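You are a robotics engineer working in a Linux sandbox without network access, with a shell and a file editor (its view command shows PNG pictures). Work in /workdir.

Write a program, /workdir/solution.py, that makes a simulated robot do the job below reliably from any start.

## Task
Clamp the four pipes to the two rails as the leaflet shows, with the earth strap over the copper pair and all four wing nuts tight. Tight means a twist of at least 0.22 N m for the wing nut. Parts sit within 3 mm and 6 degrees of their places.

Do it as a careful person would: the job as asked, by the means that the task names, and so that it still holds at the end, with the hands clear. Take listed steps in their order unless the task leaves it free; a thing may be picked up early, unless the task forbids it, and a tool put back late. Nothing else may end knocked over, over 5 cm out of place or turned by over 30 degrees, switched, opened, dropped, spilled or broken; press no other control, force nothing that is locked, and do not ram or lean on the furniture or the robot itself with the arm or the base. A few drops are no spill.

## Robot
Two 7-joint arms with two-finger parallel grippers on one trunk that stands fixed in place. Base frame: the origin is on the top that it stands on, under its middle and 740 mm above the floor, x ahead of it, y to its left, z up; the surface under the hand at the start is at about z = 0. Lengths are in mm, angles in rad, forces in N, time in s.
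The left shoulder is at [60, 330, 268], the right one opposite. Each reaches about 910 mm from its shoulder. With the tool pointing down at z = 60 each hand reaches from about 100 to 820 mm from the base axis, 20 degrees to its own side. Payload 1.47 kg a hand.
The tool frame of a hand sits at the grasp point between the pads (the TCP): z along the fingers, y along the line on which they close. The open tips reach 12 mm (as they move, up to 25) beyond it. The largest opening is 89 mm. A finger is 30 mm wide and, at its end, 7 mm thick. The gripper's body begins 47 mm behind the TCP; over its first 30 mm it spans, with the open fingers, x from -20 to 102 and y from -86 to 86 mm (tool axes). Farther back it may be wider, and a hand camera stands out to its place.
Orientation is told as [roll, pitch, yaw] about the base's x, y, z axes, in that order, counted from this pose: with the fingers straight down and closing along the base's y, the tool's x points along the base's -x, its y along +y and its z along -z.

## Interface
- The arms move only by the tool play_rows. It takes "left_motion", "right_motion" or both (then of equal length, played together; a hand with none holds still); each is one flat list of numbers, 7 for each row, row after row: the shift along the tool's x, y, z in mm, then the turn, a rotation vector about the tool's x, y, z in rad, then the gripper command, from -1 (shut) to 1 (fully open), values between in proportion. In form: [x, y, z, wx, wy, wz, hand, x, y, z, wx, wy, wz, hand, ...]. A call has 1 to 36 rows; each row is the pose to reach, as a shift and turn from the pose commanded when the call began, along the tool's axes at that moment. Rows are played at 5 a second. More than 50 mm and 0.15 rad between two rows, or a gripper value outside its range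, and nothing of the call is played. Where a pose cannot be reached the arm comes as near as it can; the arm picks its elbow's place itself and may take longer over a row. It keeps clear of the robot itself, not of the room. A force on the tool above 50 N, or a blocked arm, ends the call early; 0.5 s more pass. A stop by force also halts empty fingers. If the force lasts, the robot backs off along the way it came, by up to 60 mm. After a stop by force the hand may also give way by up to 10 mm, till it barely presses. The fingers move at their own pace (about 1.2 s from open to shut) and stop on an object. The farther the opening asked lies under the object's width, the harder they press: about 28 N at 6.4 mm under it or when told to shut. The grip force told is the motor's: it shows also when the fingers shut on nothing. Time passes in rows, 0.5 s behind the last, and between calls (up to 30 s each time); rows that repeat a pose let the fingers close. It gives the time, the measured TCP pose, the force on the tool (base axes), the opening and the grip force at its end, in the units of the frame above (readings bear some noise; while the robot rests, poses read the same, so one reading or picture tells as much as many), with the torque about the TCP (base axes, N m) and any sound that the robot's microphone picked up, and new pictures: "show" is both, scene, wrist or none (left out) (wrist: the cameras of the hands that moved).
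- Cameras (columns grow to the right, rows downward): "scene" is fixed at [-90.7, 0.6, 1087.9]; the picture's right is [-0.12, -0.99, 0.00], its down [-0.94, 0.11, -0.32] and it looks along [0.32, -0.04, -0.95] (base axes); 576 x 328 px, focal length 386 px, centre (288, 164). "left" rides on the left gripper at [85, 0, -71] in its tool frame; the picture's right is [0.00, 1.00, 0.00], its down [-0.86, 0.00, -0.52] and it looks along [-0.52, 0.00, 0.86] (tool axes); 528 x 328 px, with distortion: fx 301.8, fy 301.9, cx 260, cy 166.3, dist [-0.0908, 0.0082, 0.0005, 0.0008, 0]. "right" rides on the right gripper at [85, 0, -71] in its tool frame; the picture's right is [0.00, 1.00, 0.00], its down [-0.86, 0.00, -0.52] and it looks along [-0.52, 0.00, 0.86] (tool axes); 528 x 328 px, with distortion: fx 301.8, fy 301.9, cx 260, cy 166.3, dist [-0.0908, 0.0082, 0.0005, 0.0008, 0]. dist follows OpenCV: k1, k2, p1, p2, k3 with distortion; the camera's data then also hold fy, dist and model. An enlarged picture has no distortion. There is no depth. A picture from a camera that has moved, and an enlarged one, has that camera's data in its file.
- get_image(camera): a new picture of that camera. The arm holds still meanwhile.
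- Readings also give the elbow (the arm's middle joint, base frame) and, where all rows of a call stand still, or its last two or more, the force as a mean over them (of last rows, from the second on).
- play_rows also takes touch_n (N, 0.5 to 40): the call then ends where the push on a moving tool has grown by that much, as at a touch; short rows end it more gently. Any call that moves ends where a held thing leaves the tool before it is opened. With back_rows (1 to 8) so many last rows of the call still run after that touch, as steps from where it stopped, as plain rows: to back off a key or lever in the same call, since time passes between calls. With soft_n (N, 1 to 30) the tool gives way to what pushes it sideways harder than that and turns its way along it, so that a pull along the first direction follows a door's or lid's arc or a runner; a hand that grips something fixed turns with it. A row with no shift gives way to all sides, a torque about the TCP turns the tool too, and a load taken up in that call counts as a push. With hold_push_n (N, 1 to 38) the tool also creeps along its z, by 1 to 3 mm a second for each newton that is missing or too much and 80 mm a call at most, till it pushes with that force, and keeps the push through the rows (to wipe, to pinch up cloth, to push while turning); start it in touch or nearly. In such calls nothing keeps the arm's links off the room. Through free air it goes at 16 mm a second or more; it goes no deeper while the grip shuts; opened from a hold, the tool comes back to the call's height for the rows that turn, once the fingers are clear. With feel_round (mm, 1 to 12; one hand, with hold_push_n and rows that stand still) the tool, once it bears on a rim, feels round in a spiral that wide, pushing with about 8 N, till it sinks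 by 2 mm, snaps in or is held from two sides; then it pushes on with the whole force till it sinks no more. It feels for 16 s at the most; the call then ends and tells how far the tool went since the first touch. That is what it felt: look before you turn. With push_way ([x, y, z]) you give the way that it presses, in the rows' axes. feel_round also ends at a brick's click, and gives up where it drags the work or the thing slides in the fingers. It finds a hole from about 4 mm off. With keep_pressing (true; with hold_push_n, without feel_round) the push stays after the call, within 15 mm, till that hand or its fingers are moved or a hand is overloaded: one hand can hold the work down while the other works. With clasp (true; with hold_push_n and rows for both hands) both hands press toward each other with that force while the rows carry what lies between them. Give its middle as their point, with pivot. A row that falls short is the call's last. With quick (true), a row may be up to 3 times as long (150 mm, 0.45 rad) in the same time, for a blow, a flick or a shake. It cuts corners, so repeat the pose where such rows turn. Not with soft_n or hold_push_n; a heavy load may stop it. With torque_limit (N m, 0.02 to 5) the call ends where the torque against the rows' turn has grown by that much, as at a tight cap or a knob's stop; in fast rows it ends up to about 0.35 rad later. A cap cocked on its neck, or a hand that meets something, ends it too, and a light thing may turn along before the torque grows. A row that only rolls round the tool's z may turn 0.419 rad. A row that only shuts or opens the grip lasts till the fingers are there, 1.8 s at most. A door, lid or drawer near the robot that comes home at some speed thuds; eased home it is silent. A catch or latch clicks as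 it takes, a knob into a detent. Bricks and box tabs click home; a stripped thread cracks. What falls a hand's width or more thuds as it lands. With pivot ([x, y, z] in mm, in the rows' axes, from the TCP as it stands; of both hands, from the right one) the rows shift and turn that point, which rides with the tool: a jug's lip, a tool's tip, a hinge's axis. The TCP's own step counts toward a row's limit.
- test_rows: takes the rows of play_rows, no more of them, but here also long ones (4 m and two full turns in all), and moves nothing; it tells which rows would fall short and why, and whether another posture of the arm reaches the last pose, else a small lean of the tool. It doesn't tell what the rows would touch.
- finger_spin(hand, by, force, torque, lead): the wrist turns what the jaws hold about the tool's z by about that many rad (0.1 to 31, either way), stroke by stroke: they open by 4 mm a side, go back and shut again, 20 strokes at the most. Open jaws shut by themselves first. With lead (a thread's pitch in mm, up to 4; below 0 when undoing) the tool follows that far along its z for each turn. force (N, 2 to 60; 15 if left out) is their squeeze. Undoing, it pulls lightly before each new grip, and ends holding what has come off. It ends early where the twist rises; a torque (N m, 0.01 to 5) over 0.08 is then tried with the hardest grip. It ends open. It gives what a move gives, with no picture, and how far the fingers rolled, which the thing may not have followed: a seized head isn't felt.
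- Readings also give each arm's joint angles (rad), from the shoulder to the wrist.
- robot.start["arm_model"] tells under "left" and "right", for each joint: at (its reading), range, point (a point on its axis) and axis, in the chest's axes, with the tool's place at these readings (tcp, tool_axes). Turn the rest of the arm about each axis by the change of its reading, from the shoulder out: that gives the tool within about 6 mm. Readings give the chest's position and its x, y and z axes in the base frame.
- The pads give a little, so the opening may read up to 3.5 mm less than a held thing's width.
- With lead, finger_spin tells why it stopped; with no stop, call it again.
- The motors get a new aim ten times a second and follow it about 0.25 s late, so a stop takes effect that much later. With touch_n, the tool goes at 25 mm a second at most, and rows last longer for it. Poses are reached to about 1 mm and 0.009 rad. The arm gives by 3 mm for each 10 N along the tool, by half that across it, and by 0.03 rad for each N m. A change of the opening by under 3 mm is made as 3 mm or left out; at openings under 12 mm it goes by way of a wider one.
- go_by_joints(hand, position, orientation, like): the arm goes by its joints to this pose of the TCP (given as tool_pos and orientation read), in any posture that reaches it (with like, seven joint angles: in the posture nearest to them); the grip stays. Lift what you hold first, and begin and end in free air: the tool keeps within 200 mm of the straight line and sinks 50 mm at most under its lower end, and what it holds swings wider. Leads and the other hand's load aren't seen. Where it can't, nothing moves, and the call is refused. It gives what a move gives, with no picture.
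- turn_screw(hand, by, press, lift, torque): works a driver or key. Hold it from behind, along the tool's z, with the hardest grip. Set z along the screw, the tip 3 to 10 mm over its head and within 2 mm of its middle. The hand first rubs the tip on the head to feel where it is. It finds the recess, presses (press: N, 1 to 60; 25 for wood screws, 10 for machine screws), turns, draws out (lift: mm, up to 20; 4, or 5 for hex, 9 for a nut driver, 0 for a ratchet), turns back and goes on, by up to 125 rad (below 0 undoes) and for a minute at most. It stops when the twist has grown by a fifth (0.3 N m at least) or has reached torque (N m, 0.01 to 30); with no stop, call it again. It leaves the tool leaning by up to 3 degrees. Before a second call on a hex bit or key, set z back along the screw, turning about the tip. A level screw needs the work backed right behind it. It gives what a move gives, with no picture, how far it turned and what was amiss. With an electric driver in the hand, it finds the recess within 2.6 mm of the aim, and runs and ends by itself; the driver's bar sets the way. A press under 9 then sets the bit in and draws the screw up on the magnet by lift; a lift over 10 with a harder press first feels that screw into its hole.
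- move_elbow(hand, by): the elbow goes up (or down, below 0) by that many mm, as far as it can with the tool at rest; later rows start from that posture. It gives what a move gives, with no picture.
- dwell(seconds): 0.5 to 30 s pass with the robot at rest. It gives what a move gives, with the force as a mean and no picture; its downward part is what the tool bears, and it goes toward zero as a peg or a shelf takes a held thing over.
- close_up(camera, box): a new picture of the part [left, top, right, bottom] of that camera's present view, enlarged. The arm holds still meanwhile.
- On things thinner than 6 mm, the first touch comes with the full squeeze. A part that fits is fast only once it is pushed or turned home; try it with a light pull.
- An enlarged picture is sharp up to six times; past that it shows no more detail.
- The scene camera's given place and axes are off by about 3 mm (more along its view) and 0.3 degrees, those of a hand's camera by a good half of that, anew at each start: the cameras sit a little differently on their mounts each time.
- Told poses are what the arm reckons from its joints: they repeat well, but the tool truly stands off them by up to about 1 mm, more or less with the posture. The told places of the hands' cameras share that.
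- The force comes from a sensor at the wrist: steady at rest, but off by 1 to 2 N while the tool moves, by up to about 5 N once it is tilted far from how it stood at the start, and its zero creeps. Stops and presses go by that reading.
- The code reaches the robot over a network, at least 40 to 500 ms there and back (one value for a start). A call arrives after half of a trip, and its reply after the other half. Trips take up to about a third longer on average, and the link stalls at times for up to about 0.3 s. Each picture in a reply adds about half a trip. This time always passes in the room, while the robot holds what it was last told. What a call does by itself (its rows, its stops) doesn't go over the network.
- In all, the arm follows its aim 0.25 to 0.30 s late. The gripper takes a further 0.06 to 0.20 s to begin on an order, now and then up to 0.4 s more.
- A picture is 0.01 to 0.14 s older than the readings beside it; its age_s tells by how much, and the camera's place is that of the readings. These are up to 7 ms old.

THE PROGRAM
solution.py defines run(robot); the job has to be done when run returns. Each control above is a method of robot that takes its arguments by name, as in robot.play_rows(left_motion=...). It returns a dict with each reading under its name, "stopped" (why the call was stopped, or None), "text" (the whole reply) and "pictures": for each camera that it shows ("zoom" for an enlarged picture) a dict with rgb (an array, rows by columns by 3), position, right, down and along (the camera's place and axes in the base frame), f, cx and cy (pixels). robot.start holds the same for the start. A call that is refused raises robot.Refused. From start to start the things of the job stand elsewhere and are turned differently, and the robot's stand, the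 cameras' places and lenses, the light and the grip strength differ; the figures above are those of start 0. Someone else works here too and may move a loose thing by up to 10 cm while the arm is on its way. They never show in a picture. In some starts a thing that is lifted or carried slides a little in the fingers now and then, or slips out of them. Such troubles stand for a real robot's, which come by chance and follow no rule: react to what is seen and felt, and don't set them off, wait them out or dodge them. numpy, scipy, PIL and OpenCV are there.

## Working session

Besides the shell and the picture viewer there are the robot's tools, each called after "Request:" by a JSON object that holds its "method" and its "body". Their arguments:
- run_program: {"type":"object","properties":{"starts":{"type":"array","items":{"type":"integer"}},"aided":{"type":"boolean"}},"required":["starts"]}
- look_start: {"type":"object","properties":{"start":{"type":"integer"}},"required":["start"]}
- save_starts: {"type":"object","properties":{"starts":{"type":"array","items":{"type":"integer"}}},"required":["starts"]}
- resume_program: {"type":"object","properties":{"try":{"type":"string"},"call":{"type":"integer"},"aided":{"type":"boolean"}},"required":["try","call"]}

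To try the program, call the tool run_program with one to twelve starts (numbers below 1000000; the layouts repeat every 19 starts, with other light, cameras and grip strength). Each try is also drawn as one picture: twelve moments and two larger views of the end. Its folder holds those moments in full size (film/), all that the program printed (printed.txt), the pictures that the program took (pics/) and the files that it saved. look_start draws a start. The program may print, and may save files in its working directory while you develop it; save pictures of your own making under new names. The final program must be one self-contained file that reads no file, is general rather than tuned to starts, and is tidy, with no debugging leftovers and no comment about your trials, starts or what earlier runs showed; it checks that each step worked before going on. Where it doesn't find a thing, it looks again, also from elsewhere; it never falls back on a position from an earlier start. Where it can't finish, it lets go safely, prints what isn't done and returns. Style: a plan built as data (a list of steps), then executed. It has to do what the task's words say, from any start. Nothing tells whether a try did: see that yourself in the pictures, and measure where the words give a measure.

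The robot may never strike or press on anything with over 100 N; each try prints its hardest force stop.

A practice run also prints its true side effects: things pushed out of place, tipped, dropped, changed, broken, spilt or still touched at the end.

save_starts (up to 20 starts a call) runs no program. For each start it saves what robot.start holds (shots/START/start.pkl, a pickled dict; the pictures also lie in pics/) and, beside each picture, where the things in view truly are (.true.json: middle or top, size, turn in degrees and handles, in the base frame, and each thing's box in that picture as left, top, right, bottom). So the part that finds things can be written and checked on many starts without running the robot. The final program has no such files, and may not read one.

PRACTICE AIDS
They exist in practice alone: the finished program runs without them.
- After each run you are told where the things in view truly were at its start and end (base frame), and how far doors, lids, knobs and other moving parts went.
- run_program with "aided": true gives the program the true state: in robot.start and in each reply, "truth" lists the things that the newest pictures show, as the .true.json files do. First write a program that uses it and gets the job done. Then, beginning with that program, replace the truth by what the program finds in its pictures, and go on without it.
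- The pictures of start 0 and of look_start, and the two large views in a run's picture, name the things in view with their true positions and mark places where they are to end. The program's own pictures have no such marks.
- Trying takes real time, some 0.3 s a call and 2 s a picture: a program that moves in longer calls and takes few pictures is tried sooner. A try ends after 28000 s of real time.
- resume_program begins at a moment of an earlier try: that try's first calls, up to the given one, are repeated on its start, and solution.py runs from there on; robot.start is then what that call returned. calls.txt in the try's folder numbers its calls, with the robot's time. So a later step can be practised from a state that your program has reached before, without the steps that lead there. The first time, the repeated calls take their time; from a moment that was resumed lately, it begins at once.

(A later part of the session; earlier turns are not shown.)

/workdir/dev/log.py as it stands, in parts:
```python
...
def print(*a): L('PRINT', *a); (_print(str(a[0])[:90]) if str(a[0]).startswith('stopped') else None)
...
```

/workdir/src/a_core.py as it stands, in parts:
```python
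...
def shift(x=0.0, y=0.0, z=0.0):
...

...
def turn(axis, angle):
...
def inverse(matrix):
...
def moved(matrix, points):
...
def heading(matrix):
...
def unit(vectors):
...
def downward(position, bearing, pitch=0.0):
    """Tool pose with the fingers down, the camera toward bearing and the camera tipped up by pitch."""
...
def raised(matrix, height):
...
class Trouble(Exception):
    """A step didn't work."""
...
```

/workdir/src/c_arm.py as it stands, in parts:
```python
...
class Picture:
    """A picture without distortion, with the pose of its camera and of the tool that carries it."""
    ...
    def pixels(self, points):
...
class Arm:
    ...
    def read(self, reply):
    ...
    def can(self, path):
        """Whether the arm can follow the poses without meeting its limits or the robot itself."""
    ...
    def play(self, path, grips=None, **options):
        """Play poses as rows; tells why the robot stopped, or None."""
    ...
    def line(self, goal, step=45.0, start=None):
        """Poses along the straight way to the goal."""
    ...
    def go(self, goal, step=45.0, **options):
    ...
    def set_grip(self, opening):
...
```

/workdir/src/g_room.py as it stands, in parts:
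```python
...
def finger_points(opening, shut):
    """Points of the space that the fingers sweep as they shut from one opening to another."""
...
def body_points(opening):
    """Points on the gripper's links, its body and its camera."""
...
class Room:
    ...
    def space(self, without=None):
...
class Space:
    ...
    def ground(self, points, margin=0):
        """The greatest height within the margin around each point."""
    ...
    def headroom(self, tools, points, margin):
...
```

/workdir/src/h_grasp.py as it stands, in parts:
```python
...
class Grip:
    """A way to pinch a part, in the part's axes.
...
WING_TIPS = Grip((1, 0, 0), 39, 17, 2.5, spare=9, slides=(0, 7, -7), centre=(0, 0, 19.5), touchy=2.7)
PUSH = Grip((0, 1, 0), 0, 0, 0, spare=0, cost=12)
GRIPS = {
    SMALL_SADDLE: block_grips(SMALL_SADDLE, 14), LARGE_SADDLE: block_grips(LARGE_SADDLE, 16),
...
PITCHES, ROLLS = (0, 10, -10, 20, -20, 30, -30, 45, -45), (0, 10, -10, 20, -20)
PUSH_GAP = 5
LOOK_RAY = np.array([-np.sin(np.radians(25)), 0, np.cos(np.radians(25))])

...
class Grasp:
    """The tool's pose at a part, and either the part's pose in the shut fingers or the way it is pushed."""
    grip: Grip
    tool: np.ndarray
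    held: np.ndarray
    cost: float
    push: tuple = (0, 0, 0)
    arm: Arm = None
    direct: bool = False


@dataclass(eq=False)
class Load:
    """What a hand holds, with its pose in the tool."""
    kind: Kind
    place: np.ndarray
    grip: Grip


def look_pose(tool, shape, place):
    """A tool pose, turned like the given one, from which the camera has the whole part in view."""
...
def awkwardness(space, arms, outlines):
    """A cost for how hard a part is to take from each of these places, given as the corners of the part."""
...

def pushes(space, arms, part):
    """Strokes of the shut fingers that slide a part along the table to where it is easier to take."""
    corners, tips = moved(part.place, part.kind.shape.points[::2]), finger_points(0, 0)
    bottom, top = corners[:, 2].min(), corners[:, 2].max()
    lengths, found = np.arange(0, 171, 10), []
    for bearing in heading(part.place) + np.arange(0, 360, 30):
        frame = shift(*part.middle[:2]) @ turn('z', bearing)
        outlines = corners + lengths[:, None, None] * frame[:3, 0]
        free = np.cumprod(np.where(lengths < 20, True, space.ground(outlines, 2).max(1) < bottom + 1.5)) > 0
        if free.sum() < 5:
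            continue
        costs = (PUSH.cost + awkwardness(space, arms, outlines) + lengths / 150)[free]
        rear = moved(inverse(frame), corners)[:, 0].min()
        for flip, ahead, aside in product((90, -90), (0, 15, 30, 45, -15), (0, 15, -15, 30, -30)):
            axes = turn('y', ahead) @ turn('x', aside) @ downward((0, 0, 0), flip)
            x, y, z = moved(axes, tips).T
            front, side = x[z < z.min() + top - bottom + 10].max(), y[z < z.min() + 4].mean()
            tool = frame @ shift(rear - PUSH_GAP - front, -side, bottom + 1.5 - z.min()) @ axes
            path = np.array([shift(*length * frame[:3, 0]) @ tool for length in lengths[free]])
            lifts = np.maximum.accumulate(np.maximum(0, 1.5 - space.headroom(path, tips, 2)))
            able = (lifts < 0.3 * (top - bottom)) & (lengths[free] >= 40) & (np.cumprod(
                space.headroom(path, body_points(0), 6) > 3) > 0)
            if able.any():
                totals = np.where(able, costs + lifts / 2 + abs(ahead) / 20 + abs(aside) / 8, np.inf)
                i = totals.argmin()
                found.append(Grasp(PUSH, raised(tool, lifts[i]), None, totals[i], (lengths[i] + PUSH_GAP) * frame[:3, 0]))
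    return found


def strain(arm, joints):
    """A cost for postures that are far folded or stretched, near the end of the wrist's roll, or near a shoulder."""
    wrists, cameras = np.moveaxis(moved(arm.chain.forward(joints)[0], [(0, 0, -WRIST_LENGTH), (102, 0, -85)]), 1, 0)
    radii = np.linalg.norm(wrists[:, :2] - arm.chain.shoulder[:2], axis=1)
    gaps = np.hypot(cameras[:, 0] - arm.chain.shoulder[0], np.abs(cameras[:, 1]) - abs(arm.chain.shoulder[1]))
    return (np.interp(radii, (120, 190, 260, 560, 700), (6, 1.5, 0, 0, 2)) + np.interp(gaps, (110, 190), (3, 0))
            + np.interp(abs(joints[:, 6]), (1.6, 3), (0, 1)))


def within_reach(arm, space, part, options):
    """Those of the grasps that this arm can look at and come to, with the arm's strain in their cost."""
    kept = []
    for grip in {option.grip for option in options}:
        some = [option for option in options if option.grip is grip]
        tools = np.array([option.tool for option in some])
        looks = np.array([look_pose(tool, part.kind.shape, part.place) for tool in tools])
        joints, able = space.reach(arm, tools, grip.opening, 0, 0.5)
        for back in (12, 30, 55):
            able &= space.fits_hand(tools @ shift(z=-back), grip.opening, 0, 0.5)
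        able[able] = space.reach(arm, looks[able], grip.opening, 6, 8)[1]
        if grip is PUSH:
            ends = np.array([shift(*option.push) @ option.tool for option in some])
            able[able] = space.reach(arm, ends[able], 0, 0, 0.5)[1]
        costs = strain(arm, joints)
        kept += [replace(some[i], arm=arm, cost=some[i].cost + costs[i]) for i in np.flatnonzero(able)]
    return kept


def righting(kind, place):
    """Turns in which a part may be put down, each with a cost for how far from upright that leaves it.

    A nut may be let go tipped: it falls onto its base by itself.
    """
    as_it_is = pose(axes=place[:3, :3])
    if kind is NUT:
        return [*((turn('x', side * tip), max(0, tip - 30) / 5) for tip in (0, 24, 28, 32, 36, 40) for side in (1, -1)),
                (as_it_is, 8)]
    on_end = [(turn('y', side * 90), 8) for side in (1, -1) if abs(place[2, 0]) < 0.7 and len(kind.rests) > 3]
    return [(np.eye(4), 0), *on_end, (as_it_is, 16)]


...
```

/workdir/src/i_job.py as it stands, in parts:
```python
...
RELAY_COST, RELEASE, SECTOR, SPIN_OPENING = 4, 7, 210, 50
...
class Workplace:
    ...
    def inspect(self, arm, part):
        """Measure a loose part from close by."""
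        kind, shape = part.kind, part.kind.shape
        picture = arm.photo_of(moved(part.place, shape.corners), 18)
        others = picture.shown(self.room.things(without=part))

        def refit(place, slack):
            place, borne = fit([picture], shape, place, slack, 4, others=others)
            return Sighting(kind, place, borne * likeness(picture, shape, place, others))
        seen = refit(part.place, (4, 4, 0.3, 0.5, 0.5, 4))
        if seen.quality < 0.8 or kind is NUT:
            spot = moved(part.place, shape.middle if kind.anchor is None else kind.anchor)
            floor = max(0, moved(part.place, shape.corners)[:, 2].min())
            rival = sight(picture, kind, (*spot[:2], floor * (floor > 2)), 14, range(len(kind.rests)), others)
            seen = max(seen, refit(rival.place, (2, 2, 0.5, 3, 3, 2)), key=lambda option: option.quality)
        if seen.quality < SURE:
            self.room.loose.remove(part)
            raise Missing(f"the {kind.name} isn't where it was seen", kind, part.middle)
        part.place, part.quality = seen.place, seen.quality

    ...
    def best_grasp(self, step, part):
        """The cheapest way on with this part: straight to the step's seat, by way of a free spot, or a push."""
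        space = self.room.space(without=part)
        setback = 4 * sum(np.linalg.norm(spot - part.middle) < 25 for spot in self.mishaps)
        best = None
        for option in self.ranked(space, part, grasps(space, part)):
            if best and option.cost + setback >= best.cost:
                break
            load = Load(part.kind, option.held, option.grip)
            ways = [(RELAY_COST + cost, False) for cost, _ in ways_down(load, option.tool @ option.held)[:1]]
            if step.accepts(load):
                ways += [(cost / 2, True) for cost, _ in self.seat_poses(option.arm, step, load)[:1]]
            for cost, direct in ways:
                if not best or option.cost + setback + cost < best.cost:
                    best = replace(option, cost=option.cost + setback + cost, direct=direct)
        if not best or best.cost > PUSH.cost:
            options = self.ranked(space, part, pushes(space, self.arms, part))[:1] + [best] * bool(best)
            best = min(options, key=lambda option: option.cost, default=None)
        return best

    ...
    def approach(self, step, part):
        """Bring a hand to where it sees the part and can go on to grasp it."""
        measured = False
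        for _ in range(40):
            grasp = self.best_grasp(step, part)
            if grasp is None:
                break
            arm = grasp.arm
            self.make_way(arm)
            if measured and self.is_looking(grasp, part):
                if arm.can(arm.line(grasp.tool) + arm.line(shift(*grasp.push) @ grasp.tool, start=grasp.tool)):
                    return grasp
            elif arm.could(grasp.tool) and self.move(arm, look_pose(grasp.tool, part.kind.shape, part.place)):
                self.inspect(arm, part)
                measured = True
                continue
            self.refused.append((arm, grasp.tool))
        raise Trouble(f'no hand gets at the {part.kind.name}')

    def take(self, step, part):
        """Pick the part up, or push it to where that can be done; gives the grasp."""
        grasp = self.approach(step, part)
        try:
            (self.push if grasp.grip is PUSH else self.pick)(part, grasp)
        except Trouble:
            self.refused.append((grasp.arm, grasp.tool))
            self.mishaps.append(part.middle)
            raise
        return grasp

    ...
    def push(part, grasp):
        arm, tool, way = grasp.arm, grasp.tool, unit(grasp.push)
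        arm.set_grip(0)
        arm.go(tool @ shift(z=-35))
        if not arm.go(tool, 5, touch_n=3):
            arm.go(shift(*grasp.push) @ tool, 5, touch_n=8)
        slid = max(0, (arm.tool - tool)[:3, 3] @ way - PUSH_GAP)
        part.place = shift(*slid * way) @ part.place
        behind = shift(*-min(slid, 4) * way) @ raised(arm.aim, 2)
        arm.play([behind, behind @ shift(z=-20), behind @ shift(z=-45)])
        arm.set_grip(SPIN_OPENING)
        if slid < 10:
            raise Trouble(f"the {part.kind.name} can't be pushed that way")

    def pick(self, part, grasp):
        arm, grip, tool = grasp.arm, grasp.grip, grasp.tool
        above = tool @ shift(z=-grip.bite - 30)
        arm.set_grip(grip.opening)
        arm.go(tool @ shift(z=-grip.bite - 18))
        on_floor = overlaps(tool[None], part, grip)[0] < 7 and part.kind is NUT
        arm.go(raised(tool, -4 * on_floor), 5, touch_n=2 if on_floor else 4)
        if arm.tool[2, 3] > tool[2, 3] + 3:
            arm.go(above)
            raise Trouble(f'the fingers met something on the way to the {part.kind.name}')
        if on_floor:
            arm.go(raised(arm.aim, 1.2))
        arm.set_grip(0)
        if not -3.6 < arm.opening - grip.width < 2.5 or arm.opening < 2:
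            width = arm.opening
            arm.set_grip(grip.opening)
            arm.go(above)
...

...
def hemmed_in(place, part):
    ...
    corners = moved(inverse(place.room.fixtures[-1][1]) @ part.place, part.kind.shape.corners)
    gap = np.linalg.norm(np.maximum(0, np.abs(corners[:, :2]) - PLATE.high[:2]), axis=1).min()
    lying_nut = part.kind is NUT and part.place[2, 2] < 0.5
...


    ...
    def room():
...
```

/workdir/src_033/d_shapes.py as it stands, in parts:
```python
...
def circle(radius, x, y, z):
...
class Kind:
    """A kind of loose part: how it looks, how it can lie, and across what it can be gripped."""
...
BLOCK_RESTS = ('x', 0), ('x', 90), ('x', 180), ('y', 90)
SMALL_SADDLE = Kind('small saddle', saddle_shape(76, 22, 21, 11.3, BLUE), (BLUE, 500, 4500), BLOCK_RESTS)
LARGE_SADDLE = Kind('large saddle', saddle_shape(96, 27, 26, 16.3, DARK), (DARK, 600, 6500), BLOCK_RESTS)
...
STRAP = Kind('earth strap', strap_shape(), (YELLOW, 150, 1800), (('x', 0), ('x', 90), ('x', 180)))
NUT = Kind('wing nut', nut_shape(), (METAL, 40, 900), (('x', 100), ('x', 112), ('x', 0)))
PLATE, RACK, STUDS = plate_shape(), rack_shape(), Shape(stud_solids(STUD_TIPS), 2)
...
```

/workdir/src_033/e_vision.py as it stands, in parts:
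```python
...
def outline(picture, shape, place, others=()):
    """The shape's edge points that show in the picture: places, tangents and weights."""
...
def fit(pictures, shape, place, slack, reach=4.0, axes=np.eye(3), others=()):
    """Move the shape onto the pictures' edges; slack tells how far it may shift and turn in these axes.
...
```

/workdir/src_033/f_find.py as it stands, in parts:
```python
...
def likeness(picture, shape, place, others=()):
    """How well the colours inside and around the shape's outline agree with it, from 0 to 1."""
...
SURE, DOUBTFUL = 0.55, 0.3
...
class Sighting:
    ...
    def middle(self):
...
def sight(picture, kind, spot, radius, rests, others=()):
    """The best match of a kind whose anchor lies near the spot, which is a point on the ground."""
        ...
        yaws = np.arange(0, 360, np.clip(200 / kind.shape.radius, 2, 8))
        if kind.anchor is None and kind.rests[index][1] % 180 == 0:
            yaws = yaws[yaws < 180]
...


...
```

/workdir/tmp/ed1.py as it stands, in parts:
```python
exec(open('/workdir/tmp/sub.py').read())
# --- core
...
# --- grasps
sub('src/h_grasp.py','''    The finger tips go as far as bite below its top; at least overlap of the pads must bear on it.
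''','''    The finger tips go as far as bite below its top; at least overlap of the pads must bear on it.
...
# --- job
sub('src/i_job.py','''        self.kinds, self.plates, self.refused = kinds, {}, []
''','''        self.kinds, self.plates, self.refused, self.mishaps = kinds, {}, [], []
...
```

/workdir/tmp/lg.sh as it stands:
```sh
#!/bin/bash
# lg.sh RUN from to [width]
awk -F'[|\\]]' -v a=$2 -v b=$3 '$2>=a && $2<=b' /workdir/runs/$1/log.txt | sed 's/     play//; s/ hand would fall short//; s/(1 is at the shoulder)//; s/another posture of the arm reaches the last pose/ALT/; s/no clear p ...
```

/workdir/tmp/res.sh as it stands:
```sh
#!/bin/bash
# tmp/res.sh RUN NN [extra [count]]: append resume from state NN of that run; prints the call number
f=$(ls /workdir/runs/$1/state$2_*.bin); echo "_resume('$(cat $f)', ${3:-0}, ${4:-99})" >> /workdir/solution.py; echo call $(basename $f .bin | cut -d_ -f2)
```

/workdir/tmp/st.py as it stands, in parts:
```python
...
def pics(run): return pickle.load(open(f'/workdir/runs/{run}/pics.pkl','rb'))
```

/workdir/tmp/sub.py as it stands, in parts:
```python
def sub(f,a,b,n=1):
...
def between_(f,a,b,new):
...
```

```bash
cd /workdir; tmp/lg.sh 034_start15 0 409 190 | grep -v "  test\|NO WAY" | head -90; grep -c "NO WAY" runs/034_start15/log.txt
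```

```text
[199|170] inspect small top [ 456.  -612.4   10.5] moved [ 2.4  0.9 -0. ] q0.89 up1.00 true [-0.  -1.4 -0.5] y-94.0 t0
[199|171] PICK small top right w 30.0 [ 456.  -612.4   36.4] b-94 l0 cost 6.3 relay
[204|174] r {'touch_n': 4} [ 456.  -612.2   36.4] F [ 0.  -0.2  0.8] Tz 0.0 w 45.5 q7 1.012 
[207|177]   load [ 1.5 -0.1  0.3  0.  -0.6 -0.1] borne 0.76 w30.0 true [ 0.  -0.7 -0.8] y-94.0 t0
[212|181] r {'touch_n': 3} [ 440.2 -651.2   35.9] F [-0.3 -0.3  0.7] Tz -0.01 w 30.0 q7 0.845 ['st 14: touch']
[215|183] SET DOWN [ 440.2 -650.3   10.5]
[231|195] inspect wing nut [ 204.6 -295.8    6.4] moved [-2.4 -1.1 -0.4] q0.80 up-0.18 true [ 0.6 -0.8 -0.6] y-124.0 t100
[231|196] PUSH wing nut left [ 204.6 -295.8    6.4] [ 202.6 -325.2   26. ] b-4 l30 by [ 3.9 54.9  0. ] cost 15.6
[238|199] l {'touch_n': 3} [ 203.5 -325.2   26.4] F [ 0.6  0.3 -0.4] Tz -0.05 w 0.0 q7 0.606 
[241|200] l {'touch_n': 8} [ 206.7 -270.7   27.1] F [ 0.1 -0.9  1.7] Tz -0.05 w 0.0 q7 0.445 
[265|254] inspect wing nut [ 202.9 -251.9    6.1] moved [-5.2 -5.6 -0.2] q0.67 up-0.35 true [-0.1  1.1 -0.9] y-118.0 t100
[272|257] inspect wing nut [ 203.5 -253.6    6.7] moved [ 0.6 -1.7  0.5] q0.61 up-0.14 true [ 0.5 -0.6 -0.3] y-118.0 t100
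[272|259] PUSH wing nut left [ 203.5 -253.6    6.7] [ 218.  -277.8   26.7] b31 l15 by [-28.3  47.2   0. ] cost 13.6
[277|261] l  [ 197.8 -248.4   84.6] F [ 0.7  0.6 -0.2] Tz -0.04 w 0.0 q7 2.005 ['left hand out of reach, approached as far as the arm can: row 1 (row 1: the arm would meet the other']
[280|262] l {'touch_n': 3} [ 218.1 -277.8   26.7] F [ 0.4  0.4 -0.3] Tz -0.02 w 0.0 q7 2.004 
[283|263] l {'touch_n': 8} [ 189.1 -231.    27.6] F [ 0.8  0.  -0.2] Tz -0.04 w 0.0 q7 2.065 
[297|271] inspect wing nut [ 193.  -451.4    6.7] moved [ 1.7  1.4 -0. ] q0.74 up-0.18 true [ 0.  -1.4 -0.3] y-154.0 t100
[297|272] PUSH wing nut right [ 193.  -451.4    6.7] [ 195.6 -420.4   26. ] b175 l30 by [  -9.4 -114.6    0. ] cost 17.0
[303|275] r {'touch_n': 3} [ 195.5 -420.4   26.2] F [ 0.2 -0.5  0.4] Tz 0.01 w 0.0 q7 1.88 
[305|276] r {'touch_n': 8} [ 194.2 -439.9   26.1] F [-0.1 -0.6  0.1] Tz -0.01 w 0.0 q7 1.864 ['st 6: touch']
[313|281] PRINT room beside the plate: the wing nut isn't where it was seen
[313|281] SEARCH wing nut [ 191.8 -465.9    6.7]
[316|283] found [([178.0, -211.0, 7.0], np.float64(0.61), -0.1), ([231.0, -392.0, 7.0], np.float64(0.96), -0.2), ([554.0, -575.0, 7.0], np.float64(0.34), -0.2), ([214.0, -1020.0, 7.0], np.fl
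[324|286] PRINT room beside the plate: the wing nut isn't where it was seen
[324|286] SEARCH wing nut [ 194.4 -455.8    6.8]
[327|288] found [([231.0, -392.0, 7.0], np.float64(0.96), -0.2), ([554.0, -575.0, 7.0], np.float64(0.34), -0.2), ([214.0, -1020.0, 7.0], np.float64(0.3), -0.2), ([278.0, 249.0, 7.0], np.floa
[334|291] PRINT room beside the plate: the wing nut isn't where it was seen
[334|291] SEARCH wing nut [ 195.2 -455.4    6.8]
[338|293] found [([231.0, -392.0, 7.0], np.float64(0.96), -0.2), ([554.0, -575.0, 7.0], np.float64(0.34), -0.2), ([214.0, -1020.0, 7.0], np.float64(0.3), -0.2), ([278.0, 249.0, 7.0], np.floa
[345|296] PRINT room beside the plate: the wing nut isn't where it was seen
[345|296] SEARCH wing nut [ 194.9 -455.3    6.8]
[349|298] found [([231.0, -392.0, 7.0], np.float64(0.96), -0.2), ([554.0, -575.0, 7.0], np.float64(0.34), -0.2), ([214.0, -1020.0, 7.0], np.float64(0.3), -0.2), ([278.0, 249.0, 7.0], np.floa
[356|301] PRINT room beside the plate: the wing nut isn't where it was seen
[356|301] SEARCH wing nut [ 195.1 -455.4    6.8]
[360|303] found [([231.0, -392.0, 7.0], np.float64(0.96), -0.2), ([554.0, -575.0, 7.0], np.float64(0.34), -0.2), ([214.0, -1020.0, 7.0], np.float64(0.3), -0.2), ([278.0, 249.0, 7.0], np.floa
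[366|306] PRINT room beside the plate: the wing nut isn't where it was seen
[366|306] SEARCH wing nut [ 195.  -455.3    6.8]
[369|309] found [([231.0, -392.0, 7.0], np.float64(0.96), -0.2), ([554.0, -575.0, 7.0], np.float64(0.34), -0.2), ([214.0, -1020.0, 7.0], np.float64(0.3), -0.2), ([278.0, 249.0, 7.0], np.floa
[376|313] PRINT room beside the plate: the wing nut isn't where it was seen
[376|313] SEARCH wing nut [ 193.4 -456.3    6.8]
[379|315] found [([231.0, -392.0, 7.0], np.float64(0.96), -0.2), ([554.0, -575.0, 7.0], np.float64(0.34), -0.2), ([214.0, -1020.0, 7.0], np.float64(0.3), -0.2), ([278.0, 249.0, 7.0], np.floa
[385|318] PRINT room beside the plate: the wing nut isn't where it was seen
[385|318] SEARCH wing nut [ 195.2 -455.3    6.8]
[390|320] found [([231.0, -392.0, 7.0], np.float64(0.96), -0.2), ([554.0, -575.0, 7.0], np.float64(0.34), -0.2), ([214.0, -1020.0, 7.0], np.float64(0.3), -0.2), ([278.0, 249.0, 7.0], np.floa
[394|323] inspect wing nut [ 194.7 -455.5    6.6] moved [-0.4 -0.2 -0.1] q0.58 up-0.15 true [ 0.7 -1.5 -0.4] y-153.0 t100
[394|324] PUSH wing nut right [ 194.7 -455.5    6.6] [ 195.8 -424.6   26. ] b178 l30 by [  -3.7 -104.9    0. ] cost 16.5
[400|327] r {'touch_n': 3} [ 195.6 -425.2   26.1] F [ 0.1 -0.8  0.2] Tz 0.01 w 0.0 q7 1.871 
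[402|328] r {'touch_n': 8} [ 194.4 -444.9   26.4] F [ 0.1 -0.8  0.1] Tz 0.01 w 0.0 q7 1.854 ['st 6: touch']
[411|333] inspect wing nut [ 194.4 -460.     6.7] moved [ 0.2 10.8  0. ] q0.57 up-0.16 true [ 0.4 -1.  -0.3] y-153.0 t100
[411|334] PUSH wing nut right [ 194.4 -460.     6.7] [ 210.1 -431.6   28.7] b-27 l33 by [ -76.9 -111.     0. ] cost 16.8
[417|337] r {'touch_n': 3} [ 209.9 -431.6   29. ] F [ 0.5 -0.6  0.3] Tz 0.04 w 0.0 q7 -0.853 
[419|338] r {'touch_n': 8} [ 195.1 -454.8   29.9] F [ 0.2 -0.6  0.3] Tz 0.02 w 0.0 q7 -0.888 ['st 8: touch']
[427|343] inspect wing nut [ 186.2 -463.6    6.1] moved [ 4.7 15.  -0.5] q0.67 up-0.41 true [ 1.2 -1.6  0.1] y-159.0 t114
[427|344] PUSH wing nut right [ 186.2 -463.6    6.1] [ 177.7 -441.    26. ] b-159 l30 by [  51.1 -135.7    0. ] cost 14.5
[433|347] r {'touch_n': 3} [ 177.5 -441.5   26.5] F [-0.2 -0.4  0.1] Tz -0.03 w 0.0 q7 1.702 
[435|348] r {'touch_n': 8} [ 188.2 -469.    26.6] F [-0.1 -0.5 -0.5] Tz -0.03 w 0.0 q7 1.691 ['st 8: touch']
[444|353] PRINT room beside the plate: the wing nut isn't where it was seen
[444|353] SEARCH wing nut [ 195.  -487.     6.1]
[446|355] found [([231.0, -392.0, 7.0], np.float64(0.96), -0.2), ([554.0, -575.0, 7.0], np.float64(0.34), -0.2), ([214.0, -1020.0, 7.0], np.float64(0.3), -0.2), ([278.0, 249.0, 7.0], np.floa
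[451|358] PRINT room beside the plate: the wing nut isn't where it was seen
[451|358] SEARCH wing nut [ 192.7 -483.6    6.8]
[454|360] found [([231.0, -392.0, 7.0], np.float64(0.96), -0.2), ([554.0, -575.0, 7.0], np.float64(0.34), -0.2), ([214.0, -1020.0, 7.0], np.float64(0.3), -0.2), ([278.0, 249.0, 7.0], np.floa
[459|363] PRINT room beside the plate: the wing nut isn't where it was seen
[459|363] SEARCH wing nut [ 192.7 -483.4    6.8]
[461|365] found [([231.0, -392.0, 7.0], np.float64(0.96), -0.2), ([554.0, -575.0, 7.0], np.float64(0.34), -0.2), ([214.0, -1020.0, 7.0], np.float64(0.3), -0.2), ([278.0, 249.0, 7.0], np.floa
[466|368] PRINT room beside the plate: the wing nut isn't where it was seen
[466|368] SEARCH wing nut [ 192.7 -483.9    6.8]
[469|370] found [([231.0, -392.0, 7.0], np.float64(0.96), -0.2), ([554.0, -575.0, 7.0], np.float64(0.34), -0.2), ([214.0, -1020.0, 7.0], np.float64(0.3), -0.2), ([278.0, 249.0, 7.0], np.floa
[474|373] PRINT room beside the plate: the wing nut isn't where it was seen
[474|373] SEARCH wing nut [ 192.7 -483.7    6.8]
[476|375] found [([231.0, -392.0, 7.0], np.float64(0.96), -0.2), ([554.0, -575.0, 7.0], np.float64(0.34), -0.2), ([214.0, -1020.0, 7.0], np.float64(0.3), -0.2), ([278.0, 249.0, 7.0], np.floa
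[481|378] PRINT room beside the plate: the wing nut isn't where it was seen
[481|378] SEARCH wing nut [ 192.8 -483.8    6.8]
[484|380] found [([231.0, -392.0, 7.0], np.float64(0.96), -0.2), ([554.0, -575.0, 7.0], np.float64(0.34), -0.2), ([214.0, -1020.0, 7.0], np.float64(0.3), -0.2), ([278.0, 249.0, 7.0], np.floa
[489|383] PRINT room beside the plate: the wing nut isn't where it was seen
[489|383] SEARCH wing nut [ 192.5 -483.7    6.8]
[491|385] found [([231.0, -392.0, 7.0], np.float64(0.96), -0.2), ([554.0, -575.0, 7.0], np.float64(0.34), -0.2), ([214.0, -1020.0, 7.0], np.float64(0.3), -0.2), ([278.0, 249.0, 7.0], np.floa
[496|388] PRINT room beside the plate: the wing nut isn't where it was seen
[496|388] SEARCH wing nut [ 192.8 -483.7    6.8]
[499|390] found [([231.0, -392.0, 7.0], np.float64(0.96), -0.2), ([554.0, -575.0, 7.0], np.float64(0.34), -0.2), ([214.0, -1020.0, 7.0], np.float64(0.3), -0.2), ([278.0, 249.0, 7.0], np.floa
[504|393] PRINT room beside the plate: the wing nut isn't where it was seen
[504|393] SEARCH wing nut [ 192.7 -483.6    6.8]
[506|395] found [([231.0, -392.0, 7.0], np.float64(0.96), -0.2), ([554.0, -575.0, 7.0], np.float64(0.34), -0.2), ([214.0, -1020.0, 7.0], np.float64(0.3), -0.2), ([278.0, 249.0, 7.0], np.floa
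[511|398] PRINT room beside the plate: the wing nut isn't where it was seen
[511|398] SEARCH wing nut [ 192.6 -483.6    6.8]
[514|400] found [([231.0, -392.0, 7.0], np.float64(0.96), -0.2), ([554.0, -575.0, 7.0], np.float64(0.34), -0.2), ([214.0, -1020.0, 7.0], np.float64(0.3), -0.2), ([278.0, 249.0, 7.0], np.floa
[519|403] PRINT room beside the plate: the wing nut isn't where it was seen
[519|403] SEARCH wing nut [ 192.7 -483.7    6.8]
[522|405] found [([231.0, -392.0, 7.0], np.float64(0.96), -0.2), ([554.0, -575.0, 7.0], np.float64(0.34), -0.2), ([214.0, -1020.0, 7.0], np.float64(0.3), -0.2), ([278.0, 249.0, 7.0], np.floa
[526|408] PRINT room beside the plate: the wing nut isn't where it was seen
2
```

```bash
cd /workdir/tmp; cat > t_v.py <<'E'
from st import *
ps=pics('034_start15')
print([p['n'] for p in ps][:40])
ims=[]
for p in ps:
    if p['n'] in (281,283,323,353,355,257):
        ims.append(cv2.resize(p['pic']['rgb'][:,:,:3],(528,328))[:,:,::-1]); print(p['n'],p['opening'],p['pic']['f'])
cv2.imwrite('a.png',np.vstack([np.hstack(ims[:3]),np.hstack(ims[3:6])]))
E
python3 t_v.py
```

```text
[170, 177, 195, 254, 257, 271, 281, 283, 286, 288, 291, 293, 296, 298, 301, 303, 306, 309, 313, 315, 318, 320, 323, 333, 343, 353, 355, 358, 360, 363, 365, 368, 370, 373, 375, 378, 380, 383, 385, 388]
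257 50.5 895.7
281 49.5 963.8
283 49.5 325.6
323 49.5 878.8
353 49.5 846.7
355 49.5 325.6
```

View /workdir/tmp/a.png

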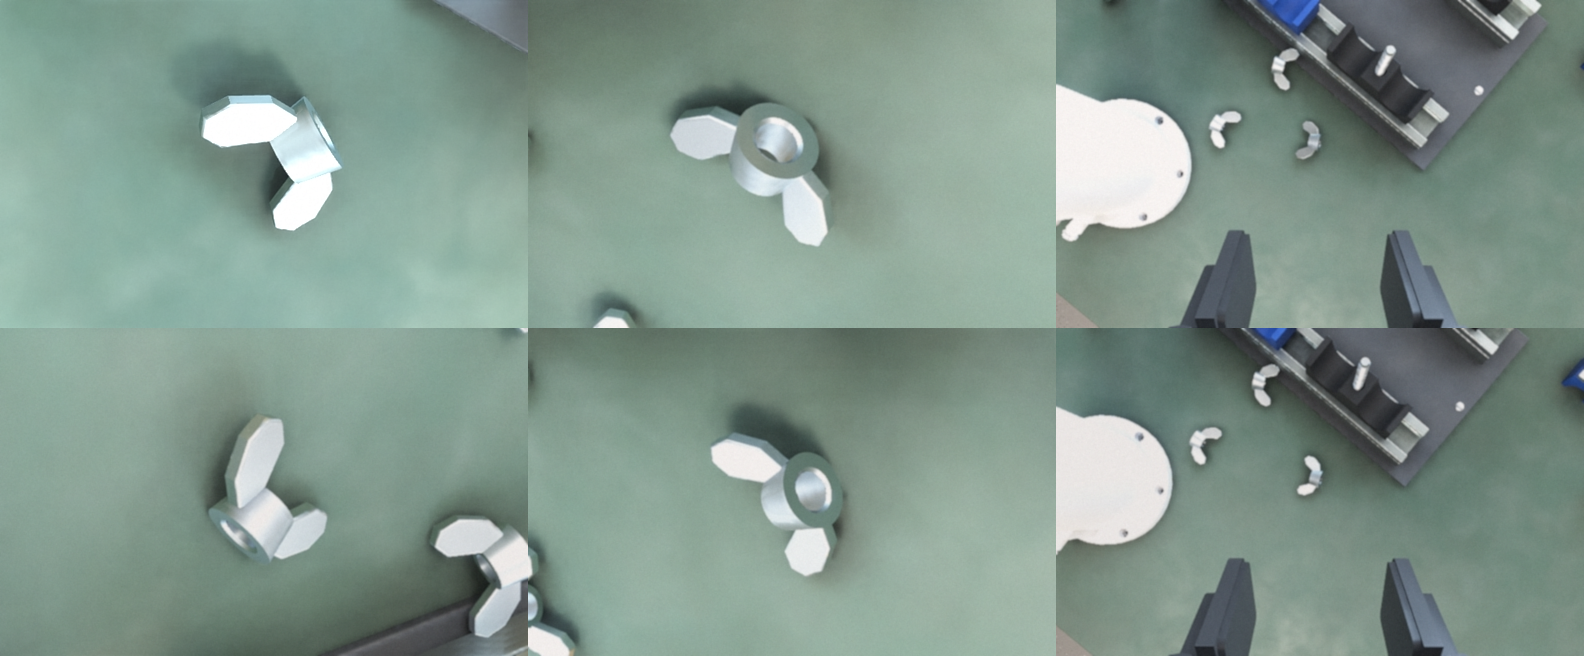

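```bash
cd /workdir; python3 - <<'E'
exec(open('/workdir/tmp/sub.py').read())
sub('src/d_shapes.py',"(('x', 100), ('x', 112), ('x', 0)))","(('x', 100), ('x', 112), ('x', 0), ('zx', (11, 100)), ('zx', (-11, 100))))")
sub('src/f_find.py',"if kind.anchor is None and kind.rests[index][1] % 180 == 0:","if kind.anchor is None and abs(rest[2, 2]) > 0.99:")
sub('src/h_grasp.py',"abs(place[2, 0]) < 0.7 and len(kind.rests) > 3]","abs(place[2, 0]) < 0.7 and kind.rests is BLOCK_RESTS]")
E
cd tmp; cat > t_v.py <<'E'
from st import *
ps=pics('034_start15')
ims=[]
for p in ps:
    spots={195:(204,-295),254:(203,-253),257:(203,-253),271:(193,-450),281:(194,-454),323:(194,-454),333:(194,-459),343:(185,-462),353:(192,-483)}
    if p['n'] in spots:
        pic=Picture(p['pic'],p['opening'],p['mount']); out=[]
        for r in range(5):
            s=sight(pic,NUT,(*spots[p['n']],0),14,[r])
            pl,b=fit([pic],NUT.shape,s.place,(2,2,0.5,3,3,2),4)
            out.append((b*likeness(pic,NUT.shape,pl),b,r,pl))
        q,b,r,pl=max(out,key=lambda o:o[0])
        pl2,b2=fit([pic],NUT.shape,pl,(2,2,1,10,10,5),2)
        print(p['n'],[f'{o[0]:.2f}' for o in out],f'borne {b:.2f} like {q/b:.2f}','free: b',round(b2,2),'tilt',np.degrees(np.arccos(pl2[2,2])).round(),'roll',np.degrees(np.arcsin(pl2[2,0])).round(),'low',moved(pl2,NUT.shape.corners)[:,2].min().round(1),'view',np.degrees(np.arccos(unit(pic.eye-pl[:3,3])[2])).round())
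        im=pic.rgb.copy()
        for u,v in pic.pixels(outline(pic,NUT.shape,pl2)[0]): cv2.circle(im,(int(u),int(v)),1,(255,0,255),-1)
        ims.append(cv2.resize(im,(528,328))[:,:,::-1])
cv2.imwrite('a.png',np.vstack([np.hstack(ims[i:i+3]) for i in (0,3,6)]))
E
python3 t_v.py
```

```text
195 ['0.80', '0.58', '0.15', '0.59', '0.51'] borne 0.81 like 0.98 free: b 0.82 tilt 100.0 roll 0.0 low -1.2 view 39.0
254 ['0.68', '0.67', '0.11', '0.64', '0.80'] borne 0.80 like 1.00 free: b 0.82 tilt 101.0 roll -10.0 low -0.1 view 18.0
257 ['0.61', '0.35', '0.13', '0.39', '0.76'] borne 0.77 like 0.98 free: b 0.79 tilt 99.0 roll -10.0 low -1.0 view 29.0
271 ['0.71', '0.53', '0.19', '0.53', '0.62'] borne 0.73 like 0.98 free: b 0.72 tilt 101.0 roll -1.0 low -0.5 view 39.0
281 ['0.48', '0.40', '0.32', '0.69', '0.31'] borne 0.73 like 0.94 free: b 0.76 tilt 101.0 roll 10.0 low -0.2 view 42.0
323 ['0.45', '0.29', '0.20', '0.67', '0.28'] borne 0.69 like 0.97 free: b 0.7 tilt 101.0 roll 9.0 low -0.1 view 38.0
333 ['0.57', '0.46', '0.19', '0.75', '0.31'] borne 0.77 like 0.97 free: b 0.79 tilt 101.0 roll 10.0 low -0.4 view 39.0
343 ['0.38', '0.67', '0.17', '0.33', '0.35'] borne 0.82 like 0.82 free: b 0.82 tilt 114.0 roll -0.0 low -0.4 view 41.0
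353 ['0.51', '0.46', '0.30', '0.39', '0.67'] borne 0.70 like 0.96 free: b 0.69 tilt 101.0 roll -10.0 low -0.5 view 37.0
```

View /workdir/tmp/a.png

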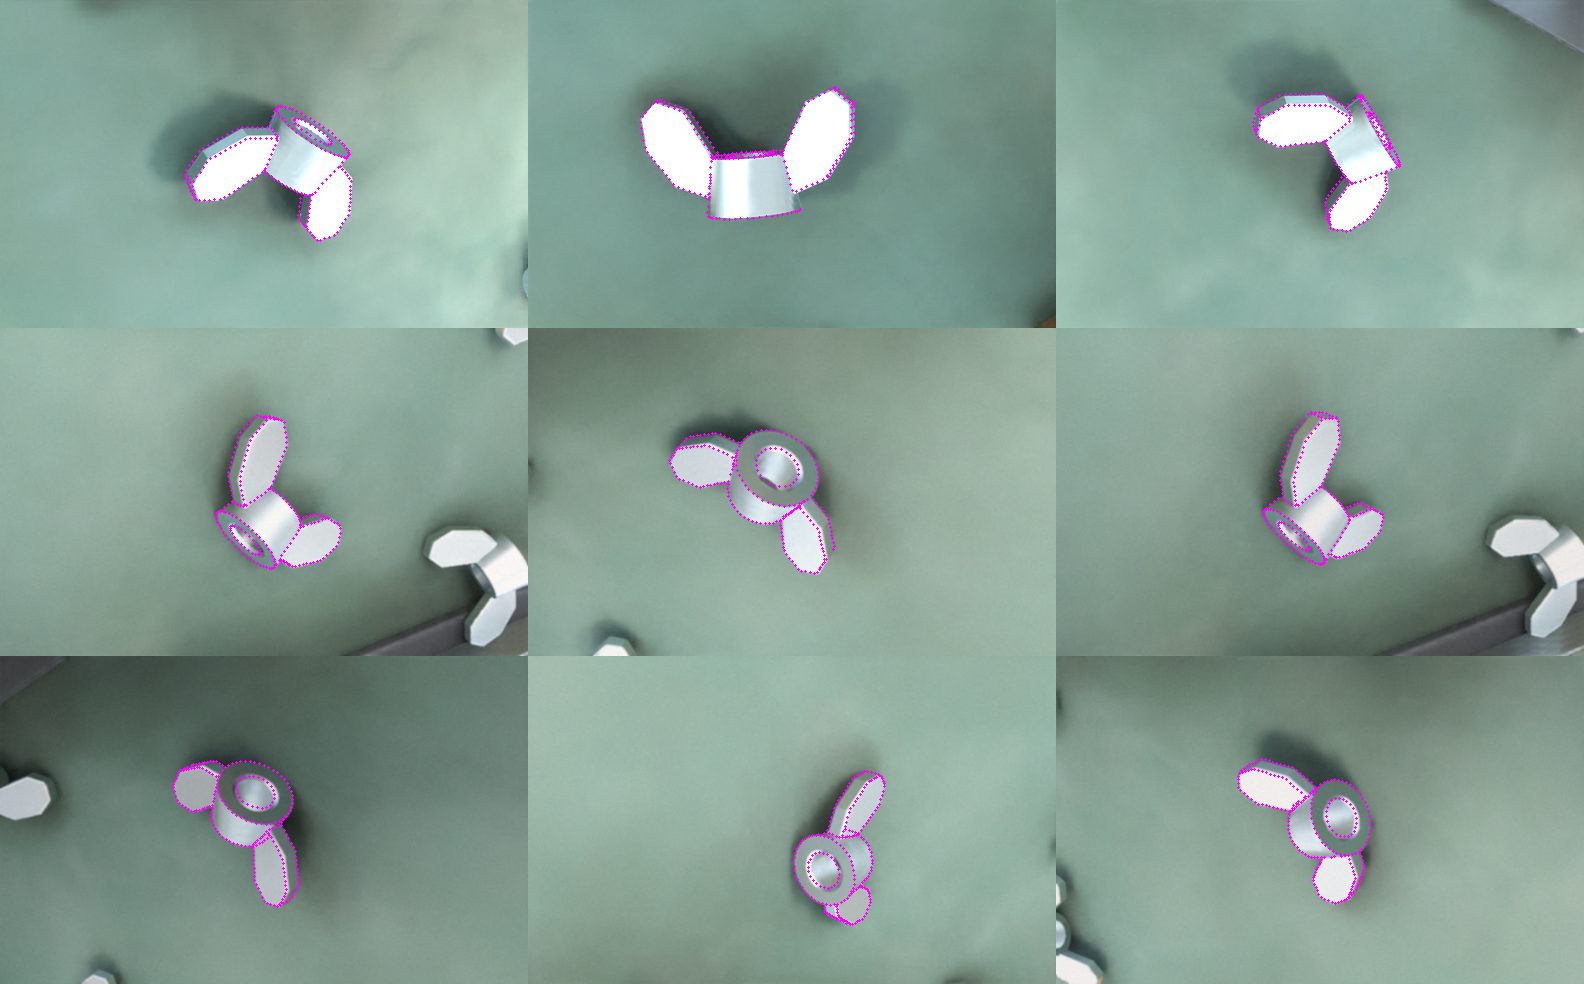

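```bash
cd /workdir; python3 - <<'E'
exec(open('/workdir/tmp/sub.py').read())
sub('src/d_shapes.py',"(('x', 100), ('x', 112), ('x', 0), ('zx', (11, 100)), ('zx', (-11, 100))))","NUT_RESTS)")
sub('src/d_shapes.py',"SMALL_SADDLE = Kind(","NUT_RESTS = ('x', 100), ('x', 113), ('x', 0), ('zx', (10, 100)), ('zx', (-10, 100))\nSMALL_SADDLE = Kind(")
sub('src/h_grasp.py',"PUSH = Grip((0, 1, 0), 0, 0, 0, spare=0, cost=12)\n","FINGER_BACK, FINGER_EDGES = (Grip((0, 1, 0), width, 17, 0, spare=0) for width in (0, 12))\n")
sub('src/h_grasp.py',"PUSH_GAP = 5\n","PUSHERS = [*product([FINGER_BACK], (90, -90), (0, -15)), *product([FINGER_EDGES], (0, 180), (0, 15, 30))]\nPUSH_GAP, PUSH_COST = 5, 12\n")
between_('src/h_grasp.py','def pushes(','def strain(','''def pushes(space, arms, part):
    """Strokes of the fingers that slide a part along the table to where it is easier to take."""
    corners = moved(part.place, part.kind.shape.points[::2])
    bottom, top = corners[:, 2].min(), corners[:, 2].max()
    lengths, found = np.arange(0, 171, 10), []
    for bearing in heading(part.place) + np.arange(0, 360, 30):
        frame = shift(*part.middle[:2]) @ turn('z', bearing)
        slides = lengths[:, None] * frame[:3, 0]
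        free = np.cumprod((lengths < 20) | (space.ground(corners + slides[:, None], 2).max(1) < bottom + 1.5)) > 0
        costs = PUSH_COST + awkwardness(space, arms, corners + slides[:, None]) + lengths / 150
        costs = np.where(lengths < 40, np.inf, costs)[free]
        rear = moved(inverse(frame), corners)[:, 0].min()
        for (grip, flip, ahead), aside in product(PUSHERS, range(-45, 46, 15)) if free.sum() > 4 else ():
            axes, tips = turn('y', ahead) @ turn('x', aside) @ downward((0, 0, 0), flip), finger_points(*[grip.width] * 2)
            x, y, z = moved(axes, tips).T
            front, side = x[z < z.min() + top - bottom + 3].max(), y[z < z.min() + 7].mean()
            tool = frame @ shift(rear - PUSH_GAP - front, -side, bottom + 1.5 - z.min()) @ axes
            path = np.array([shift(*slide) @ tool for slide in slides[free]])
            lifts = np.maximum.accumulate(np.maximum(0, 1.5 - space.headroom(path, tips, 2)))
            able = (lifts < 0.3 * (top - bottom)) & (space.headroom(path, body_points(grip.width), 6) > 3)
            totals = np.where(np.cumprod(able), costs + lifts / 2 + abs(ahead) / 20 + abs(aside) / 12, np.inf)
            i = totals.argmin()
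            if np.isfinite(totals[i]):
                found.append(Grasp(grip, raised(tool, lifts[i]), None, totals[i], slides[i] + PUSH_GAP * frame[:3, 0]))
    return found


''')
sub('src/h_grasp.py',"        if grip is PUSH:\n","        if some[0].held is None:\n")
sub('src/h_grasp.py',"ends[able], 0, 0, 0.5)","ends[able], grip.opening, 0, 0.5)")
sub('src/h_grasp.py','''    direct: bool = False

''','''    direct: bool = False

    @property
    def before(self):
        return self.tool @ shift(z=-self.grip.bite - 18)

    @property
    def path(self):
        poses = self.arm.aim, self.before, self.tool, shift(*self.push) @ self.tool
        return [step for start, goal in zip(poses, poses[1:]) for step in self.arm.line(goal, start=start)]

''')
sub('src/i_job.py',"best.cost > PUSH.cost","best.cost > PUSH_COST")
sub('src/i_job.py',"arm.can(arm.line(grasp.tool) + arm.line(shift(*grasp.push) @ grasp.tool, start=grasp.tool))","arm.can(grasp.path)")
sub('src/i_job.py','''            (self.push if grasp.grip is PUSH else self.pick)(part, grasp)
''','''            grasp.arm.set_grip(grasp.grip.opening)
            if grasp.arm.go(grasp.before):
                raise Trouble(f"the hand doesn't get down to the {part.kind.name}")
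            (self.push if grasp.held is None else self.pick)(part, grasp)
''')
between_('src/i_job.py','''        arm.set_grip(0)
        arm.go(tool @ shift(z=-35))''','''    def pick(''','''        stop = arm.go(tool, 5, touch_n=3) or arm.go(shift(*grasp.push) @ tool, 5, touch_n=8)
        slid = max(0, (arm.tool - tool)[:3, 3] @ way - 2 * PUSH_GAP)
        part.place = shift(*slid * way) @ part.place
        behind = shift(*-min(slid, 4) * way) @ raised(arm.aim, 2)
        arm.play([behind, behind @ shift(z=-20), behind @ shift(z=-45)])
        arm.set_grip(SPIN_OPENING)
        if stop:
            raise Trouble(f"the {part.kind.name} can't be pushed that way")

''')
sub('src/i_job.py','''        arm.set_grip(grip.opening)
        arm.go(tool @ shift(z=-grip.bite - 18))
''','')
sub('src/i_job.py',"        if seen.quality < SURE:\n            self.room.loose.remove(part)","        if seen.quality < SURE - 0.1 * (part.quality > SURE):\n            self.room.loose.remove(part)")
sub('src/i_job.py',"part.place, part.quality = seen.place, seen.quality","part.place, part.quality = seen.place, max(seen.quality, SURE + 0.01)")
sub('src/i_job.py',"np.abs(corners[:, :2]) - PLATE.high[:2])","np.abs(corners[:, :2]) - 100)")
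E
tmp/mk.sh log; tmp/res.sh 033_start15 04 0 1; cd tmp; python3 t_push.py | grep -v None
```

```text
2199 solution.py
call 167
033_start13 2
   [236.  39.] hem ('right', np.float64(30.0), '[242.1  33.6  44.7] b137 l30', np.float64(11.8), [0, 0, 0]) 0.2s
   [  67. -107.]     ('left', np.float64(30.0), '[  66.7 -109.5   35.4] b-88 l10', np.float64(6.9), [0, 0, 0]) 0.3s
033_start15 13
   [ 207. -295.] hem ('left', 39, '[ 199.6 -290.    24.7] b147 l0', np.float64(12.3), [0, 0, 0]) 0.8s
   [ 149. -383.]     ('right', 39, '[ 150.5 -395.9   28.7] b-82 l45', np.float64(17.5), [0, 0, 0]) 0.7s
   [ 191. -453.] hem ('right', 0, '[ 213.3 -478.    29.6] b-124 l45', np.float64(23.5), [-37.0, 25.0, 0.0]) 0.8s
033_start15 4
   [ 207. -295.] hem ('left', 39, '[ 199.6 -290.    24.7] b147 l0', np.float64(12.3), [0, 0, 0]) 0.9s
   [ 149. -383.]     ('right', 39, '[ 150.5 -395.9   28.7] b-82 l45', np.float64(17.5), [0, 0, 0]) 0.7s
   [ 191. -453.] hem ('right', 12, '[ 193.7 -419.7   30.8] b-94 l30', np.float64(16.0), [-8.0, -115.0, 0.0]) 0.9s
033_start17 19
   [ 226. -516.] hem ('right', 31.7, '[ 218.1 -520.7   28.4] b14 l0', np.float64(27.9), [0, 0, 0]) 0.3s
033_start17 4
   [ 142. -230.]     ('left', 39, '[ 142.9 -220.7   24.7] b85 l0', np.float64(8.6), [0, 0, 0]) 0.3s
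   [ 212. -297.] hem ('left', 39, '[ 202.9 -297.    24.7] b3 l0', np.float64(15.7), [0, 0, 0]) 0.8s
   [ 226. -516.] hem ('right', 31.7, '[ 224.9 -519.    28.4] b14 l0', np.float64(27.3), [0, 0, 0]) 0.4s
   [  76. -739.]     ('right', 39, '[  68.4 -742.5   24.7] b-155 l0', np.float64(7.6), [0, 0, 0]) 0.2s
033_start18 13
   [195. -91.] hem ('left', 39, '[191.6 -98.9  24.7] b-113 l0', np.float64(8.6), [0, 0, 0]) 0.3s
   [  39. -464.]     ('right', 0, '[   5.5 -446.    30.3] b-125 l30', np.float64(17.3), [143.0, -101.0, 0.0]) 0.9s
   [ 120. -446.]     ('right', 12, '[  99.8 -430.4   33. ] b-42 l33', np.float64(17.5), [101.0, -90.0, 0.0]) 0.9s
   [267. -45.] hem ('right', 39, '[267.1 -42.8  27.6] b79 l0', np.float64(10.4), [0, 0, 0]) 0.2s
033_start16 13
   [ 193. -275.] hem ('left', 39, '[ 201.3 -277.9   24.7] b-19 l0', np.float64(8.6), [0, 0, 0]) 0.2s
   [ 478. -282.] hem ('right', 12, '[ 475.4 -313.9   29.6] b-95 l15', np.float64(17.3), [8.0, 95.0, 0.0]) 0.5s
   [ 481. -376.] hem ('right', 0, '[ 468.8 -410.1   25.8] b-19 l0', np.float64(15.8), [15.0, 42.0, 0.0]) 0.5s
   [ 107. -446.]     ('right', 39, '[ 108.7 -455.1   29.3] b-81 l30', np.float64(14.6), [0, 0, 0]) 0.9s
033_start16 4
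   [ 193. -275.] hem ('left', 39, '[ 201.3 -277.9   24.7] b-19 l0', np.float64(8.6), [0, 0, 0]) 0.3s
   [ 478. -282.] hem ('right', 39, '[ 474.5 -273.9   27.8] b115 l0', np.float64(8.5), [0, 0, 0]) 0.3s
   [ 481. -376.] hem ('right', 39, '[ 474.  -381.6   24.7] b-139 l0', np.float64(8.1), [0, 0, 0]) 0.2s
   [ 107. -446.]     ('right', 39, '[ 108.7 -455.1   29.3] b-81 l30', np.float64(14.6), [0, 0, 0]) 0.9s
033_start14 12
   [  16. -130.]     ('left', 22, '[  21.9 -133.7   33.6] b119 l22', np.float64(10.5), [0, 0, 0]) 0.2s
```

Request:
{"method": "resume_program", "body": {"try": "033_start15", "call": 167, "aided": true}}

```text
start 15: the program ran to its end; ended at 267 s after 43 calls; force stops 0; side effects: none; picture: runs/035_start15/film.png
truly, at the start (base frame, mm): small clamp saddle middle [172.0, -565.0, 11.0], turned -75.0 degrees; small clamp top middle [575.0, -762.0, 11.0], turned -63.0 degrees; hot copper pipe middle [340.0, -197.0, 17.0], turned -90.0 degrees; small clamp saddle middle [293.0, -674.0, 11.0], turned 134.0 degrees; small clamp top middle [456.0, -611.0, 11.0], turned -94.0 degrees; cold copper pipe middle [340.0, -147.0, 17.0], turned -90.0 degrees; large clamp saddle middle [53.0, -579.0, 14.0], turned 72.0 degrees; large clamp top middle [112.0, -740.0, 13.0], turned 100.0 degrees; waste pipe middle [340.0, -92.0, 22.0], turned -90.0 degrees; large clamp saddle middle [203.0, -727.0, 14.0], turned -104.0 degrees; large clamp top middle [393.0, -755.0, 13.0], turned 123.0 degrees; waste pipe middle [340.0, -31.0, 22.0], turned -90.0 degrees; wing nut middle [150.0, -381.0, 7.0], turned 9.0 degrees; wing nut middle [204.0, -295.0, 7.0], turned -124.0 degrees; wing nut middle [233.0, -389.0, 7.0], turned 22.0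 degrees; wing nut middle [193.0, -450.0, 7.0], turned -154.0 degrees
truly, at the end (base frame, mm): small clamp saddle middle [406.0, -349.0, 32.0], turned -90.0 degrees; small clamp top middle [575.0, -762.0, 11.0], turned -63.0 degrees; hot copper pipe middle [340.0, -197.0, 17.0], turned -90.0 degrees; small clamp saddle middle [275.0, -349.0, 32.0], turned 90.0 degrees; small clamp top middle [456.0, -611.0, 11.0], turned -94.0 degrees; cold copper pipe middle [340.0, -147.0, 17.0], turned -90.0 degrees; large clamp saddle middle [405.0, -466.0, 35.0], turned 90.0 degrees; large clamp top middle [112.0, -740.0, 13.0], turned 100.0 degrees; waste pipe middle [340.0, -92.0, 22.0], turned -90.0 degrees; large clamp saddle middle [276.0, -467.0, 35.0], turned -90.0 degrees; large clamp top middle [393.0, -755.0, 13.0], turned 123.0 degrees; waste pipe middle [340.0, -31.0, 22.0], turned -90.0 degrees; earth strap middle [114.0, -96.0, 10.0], turned 87.0 degrees; wing nut middle [150.0, -381.0, 7.0], turned 9.0 degrees; wing nut middle [179.0, -268.0, 7.0], turned -65.0 degrees; wing nut middle [233.0, -389.0, 7.0], turned 22.0 degrees
end 266.8 210
```

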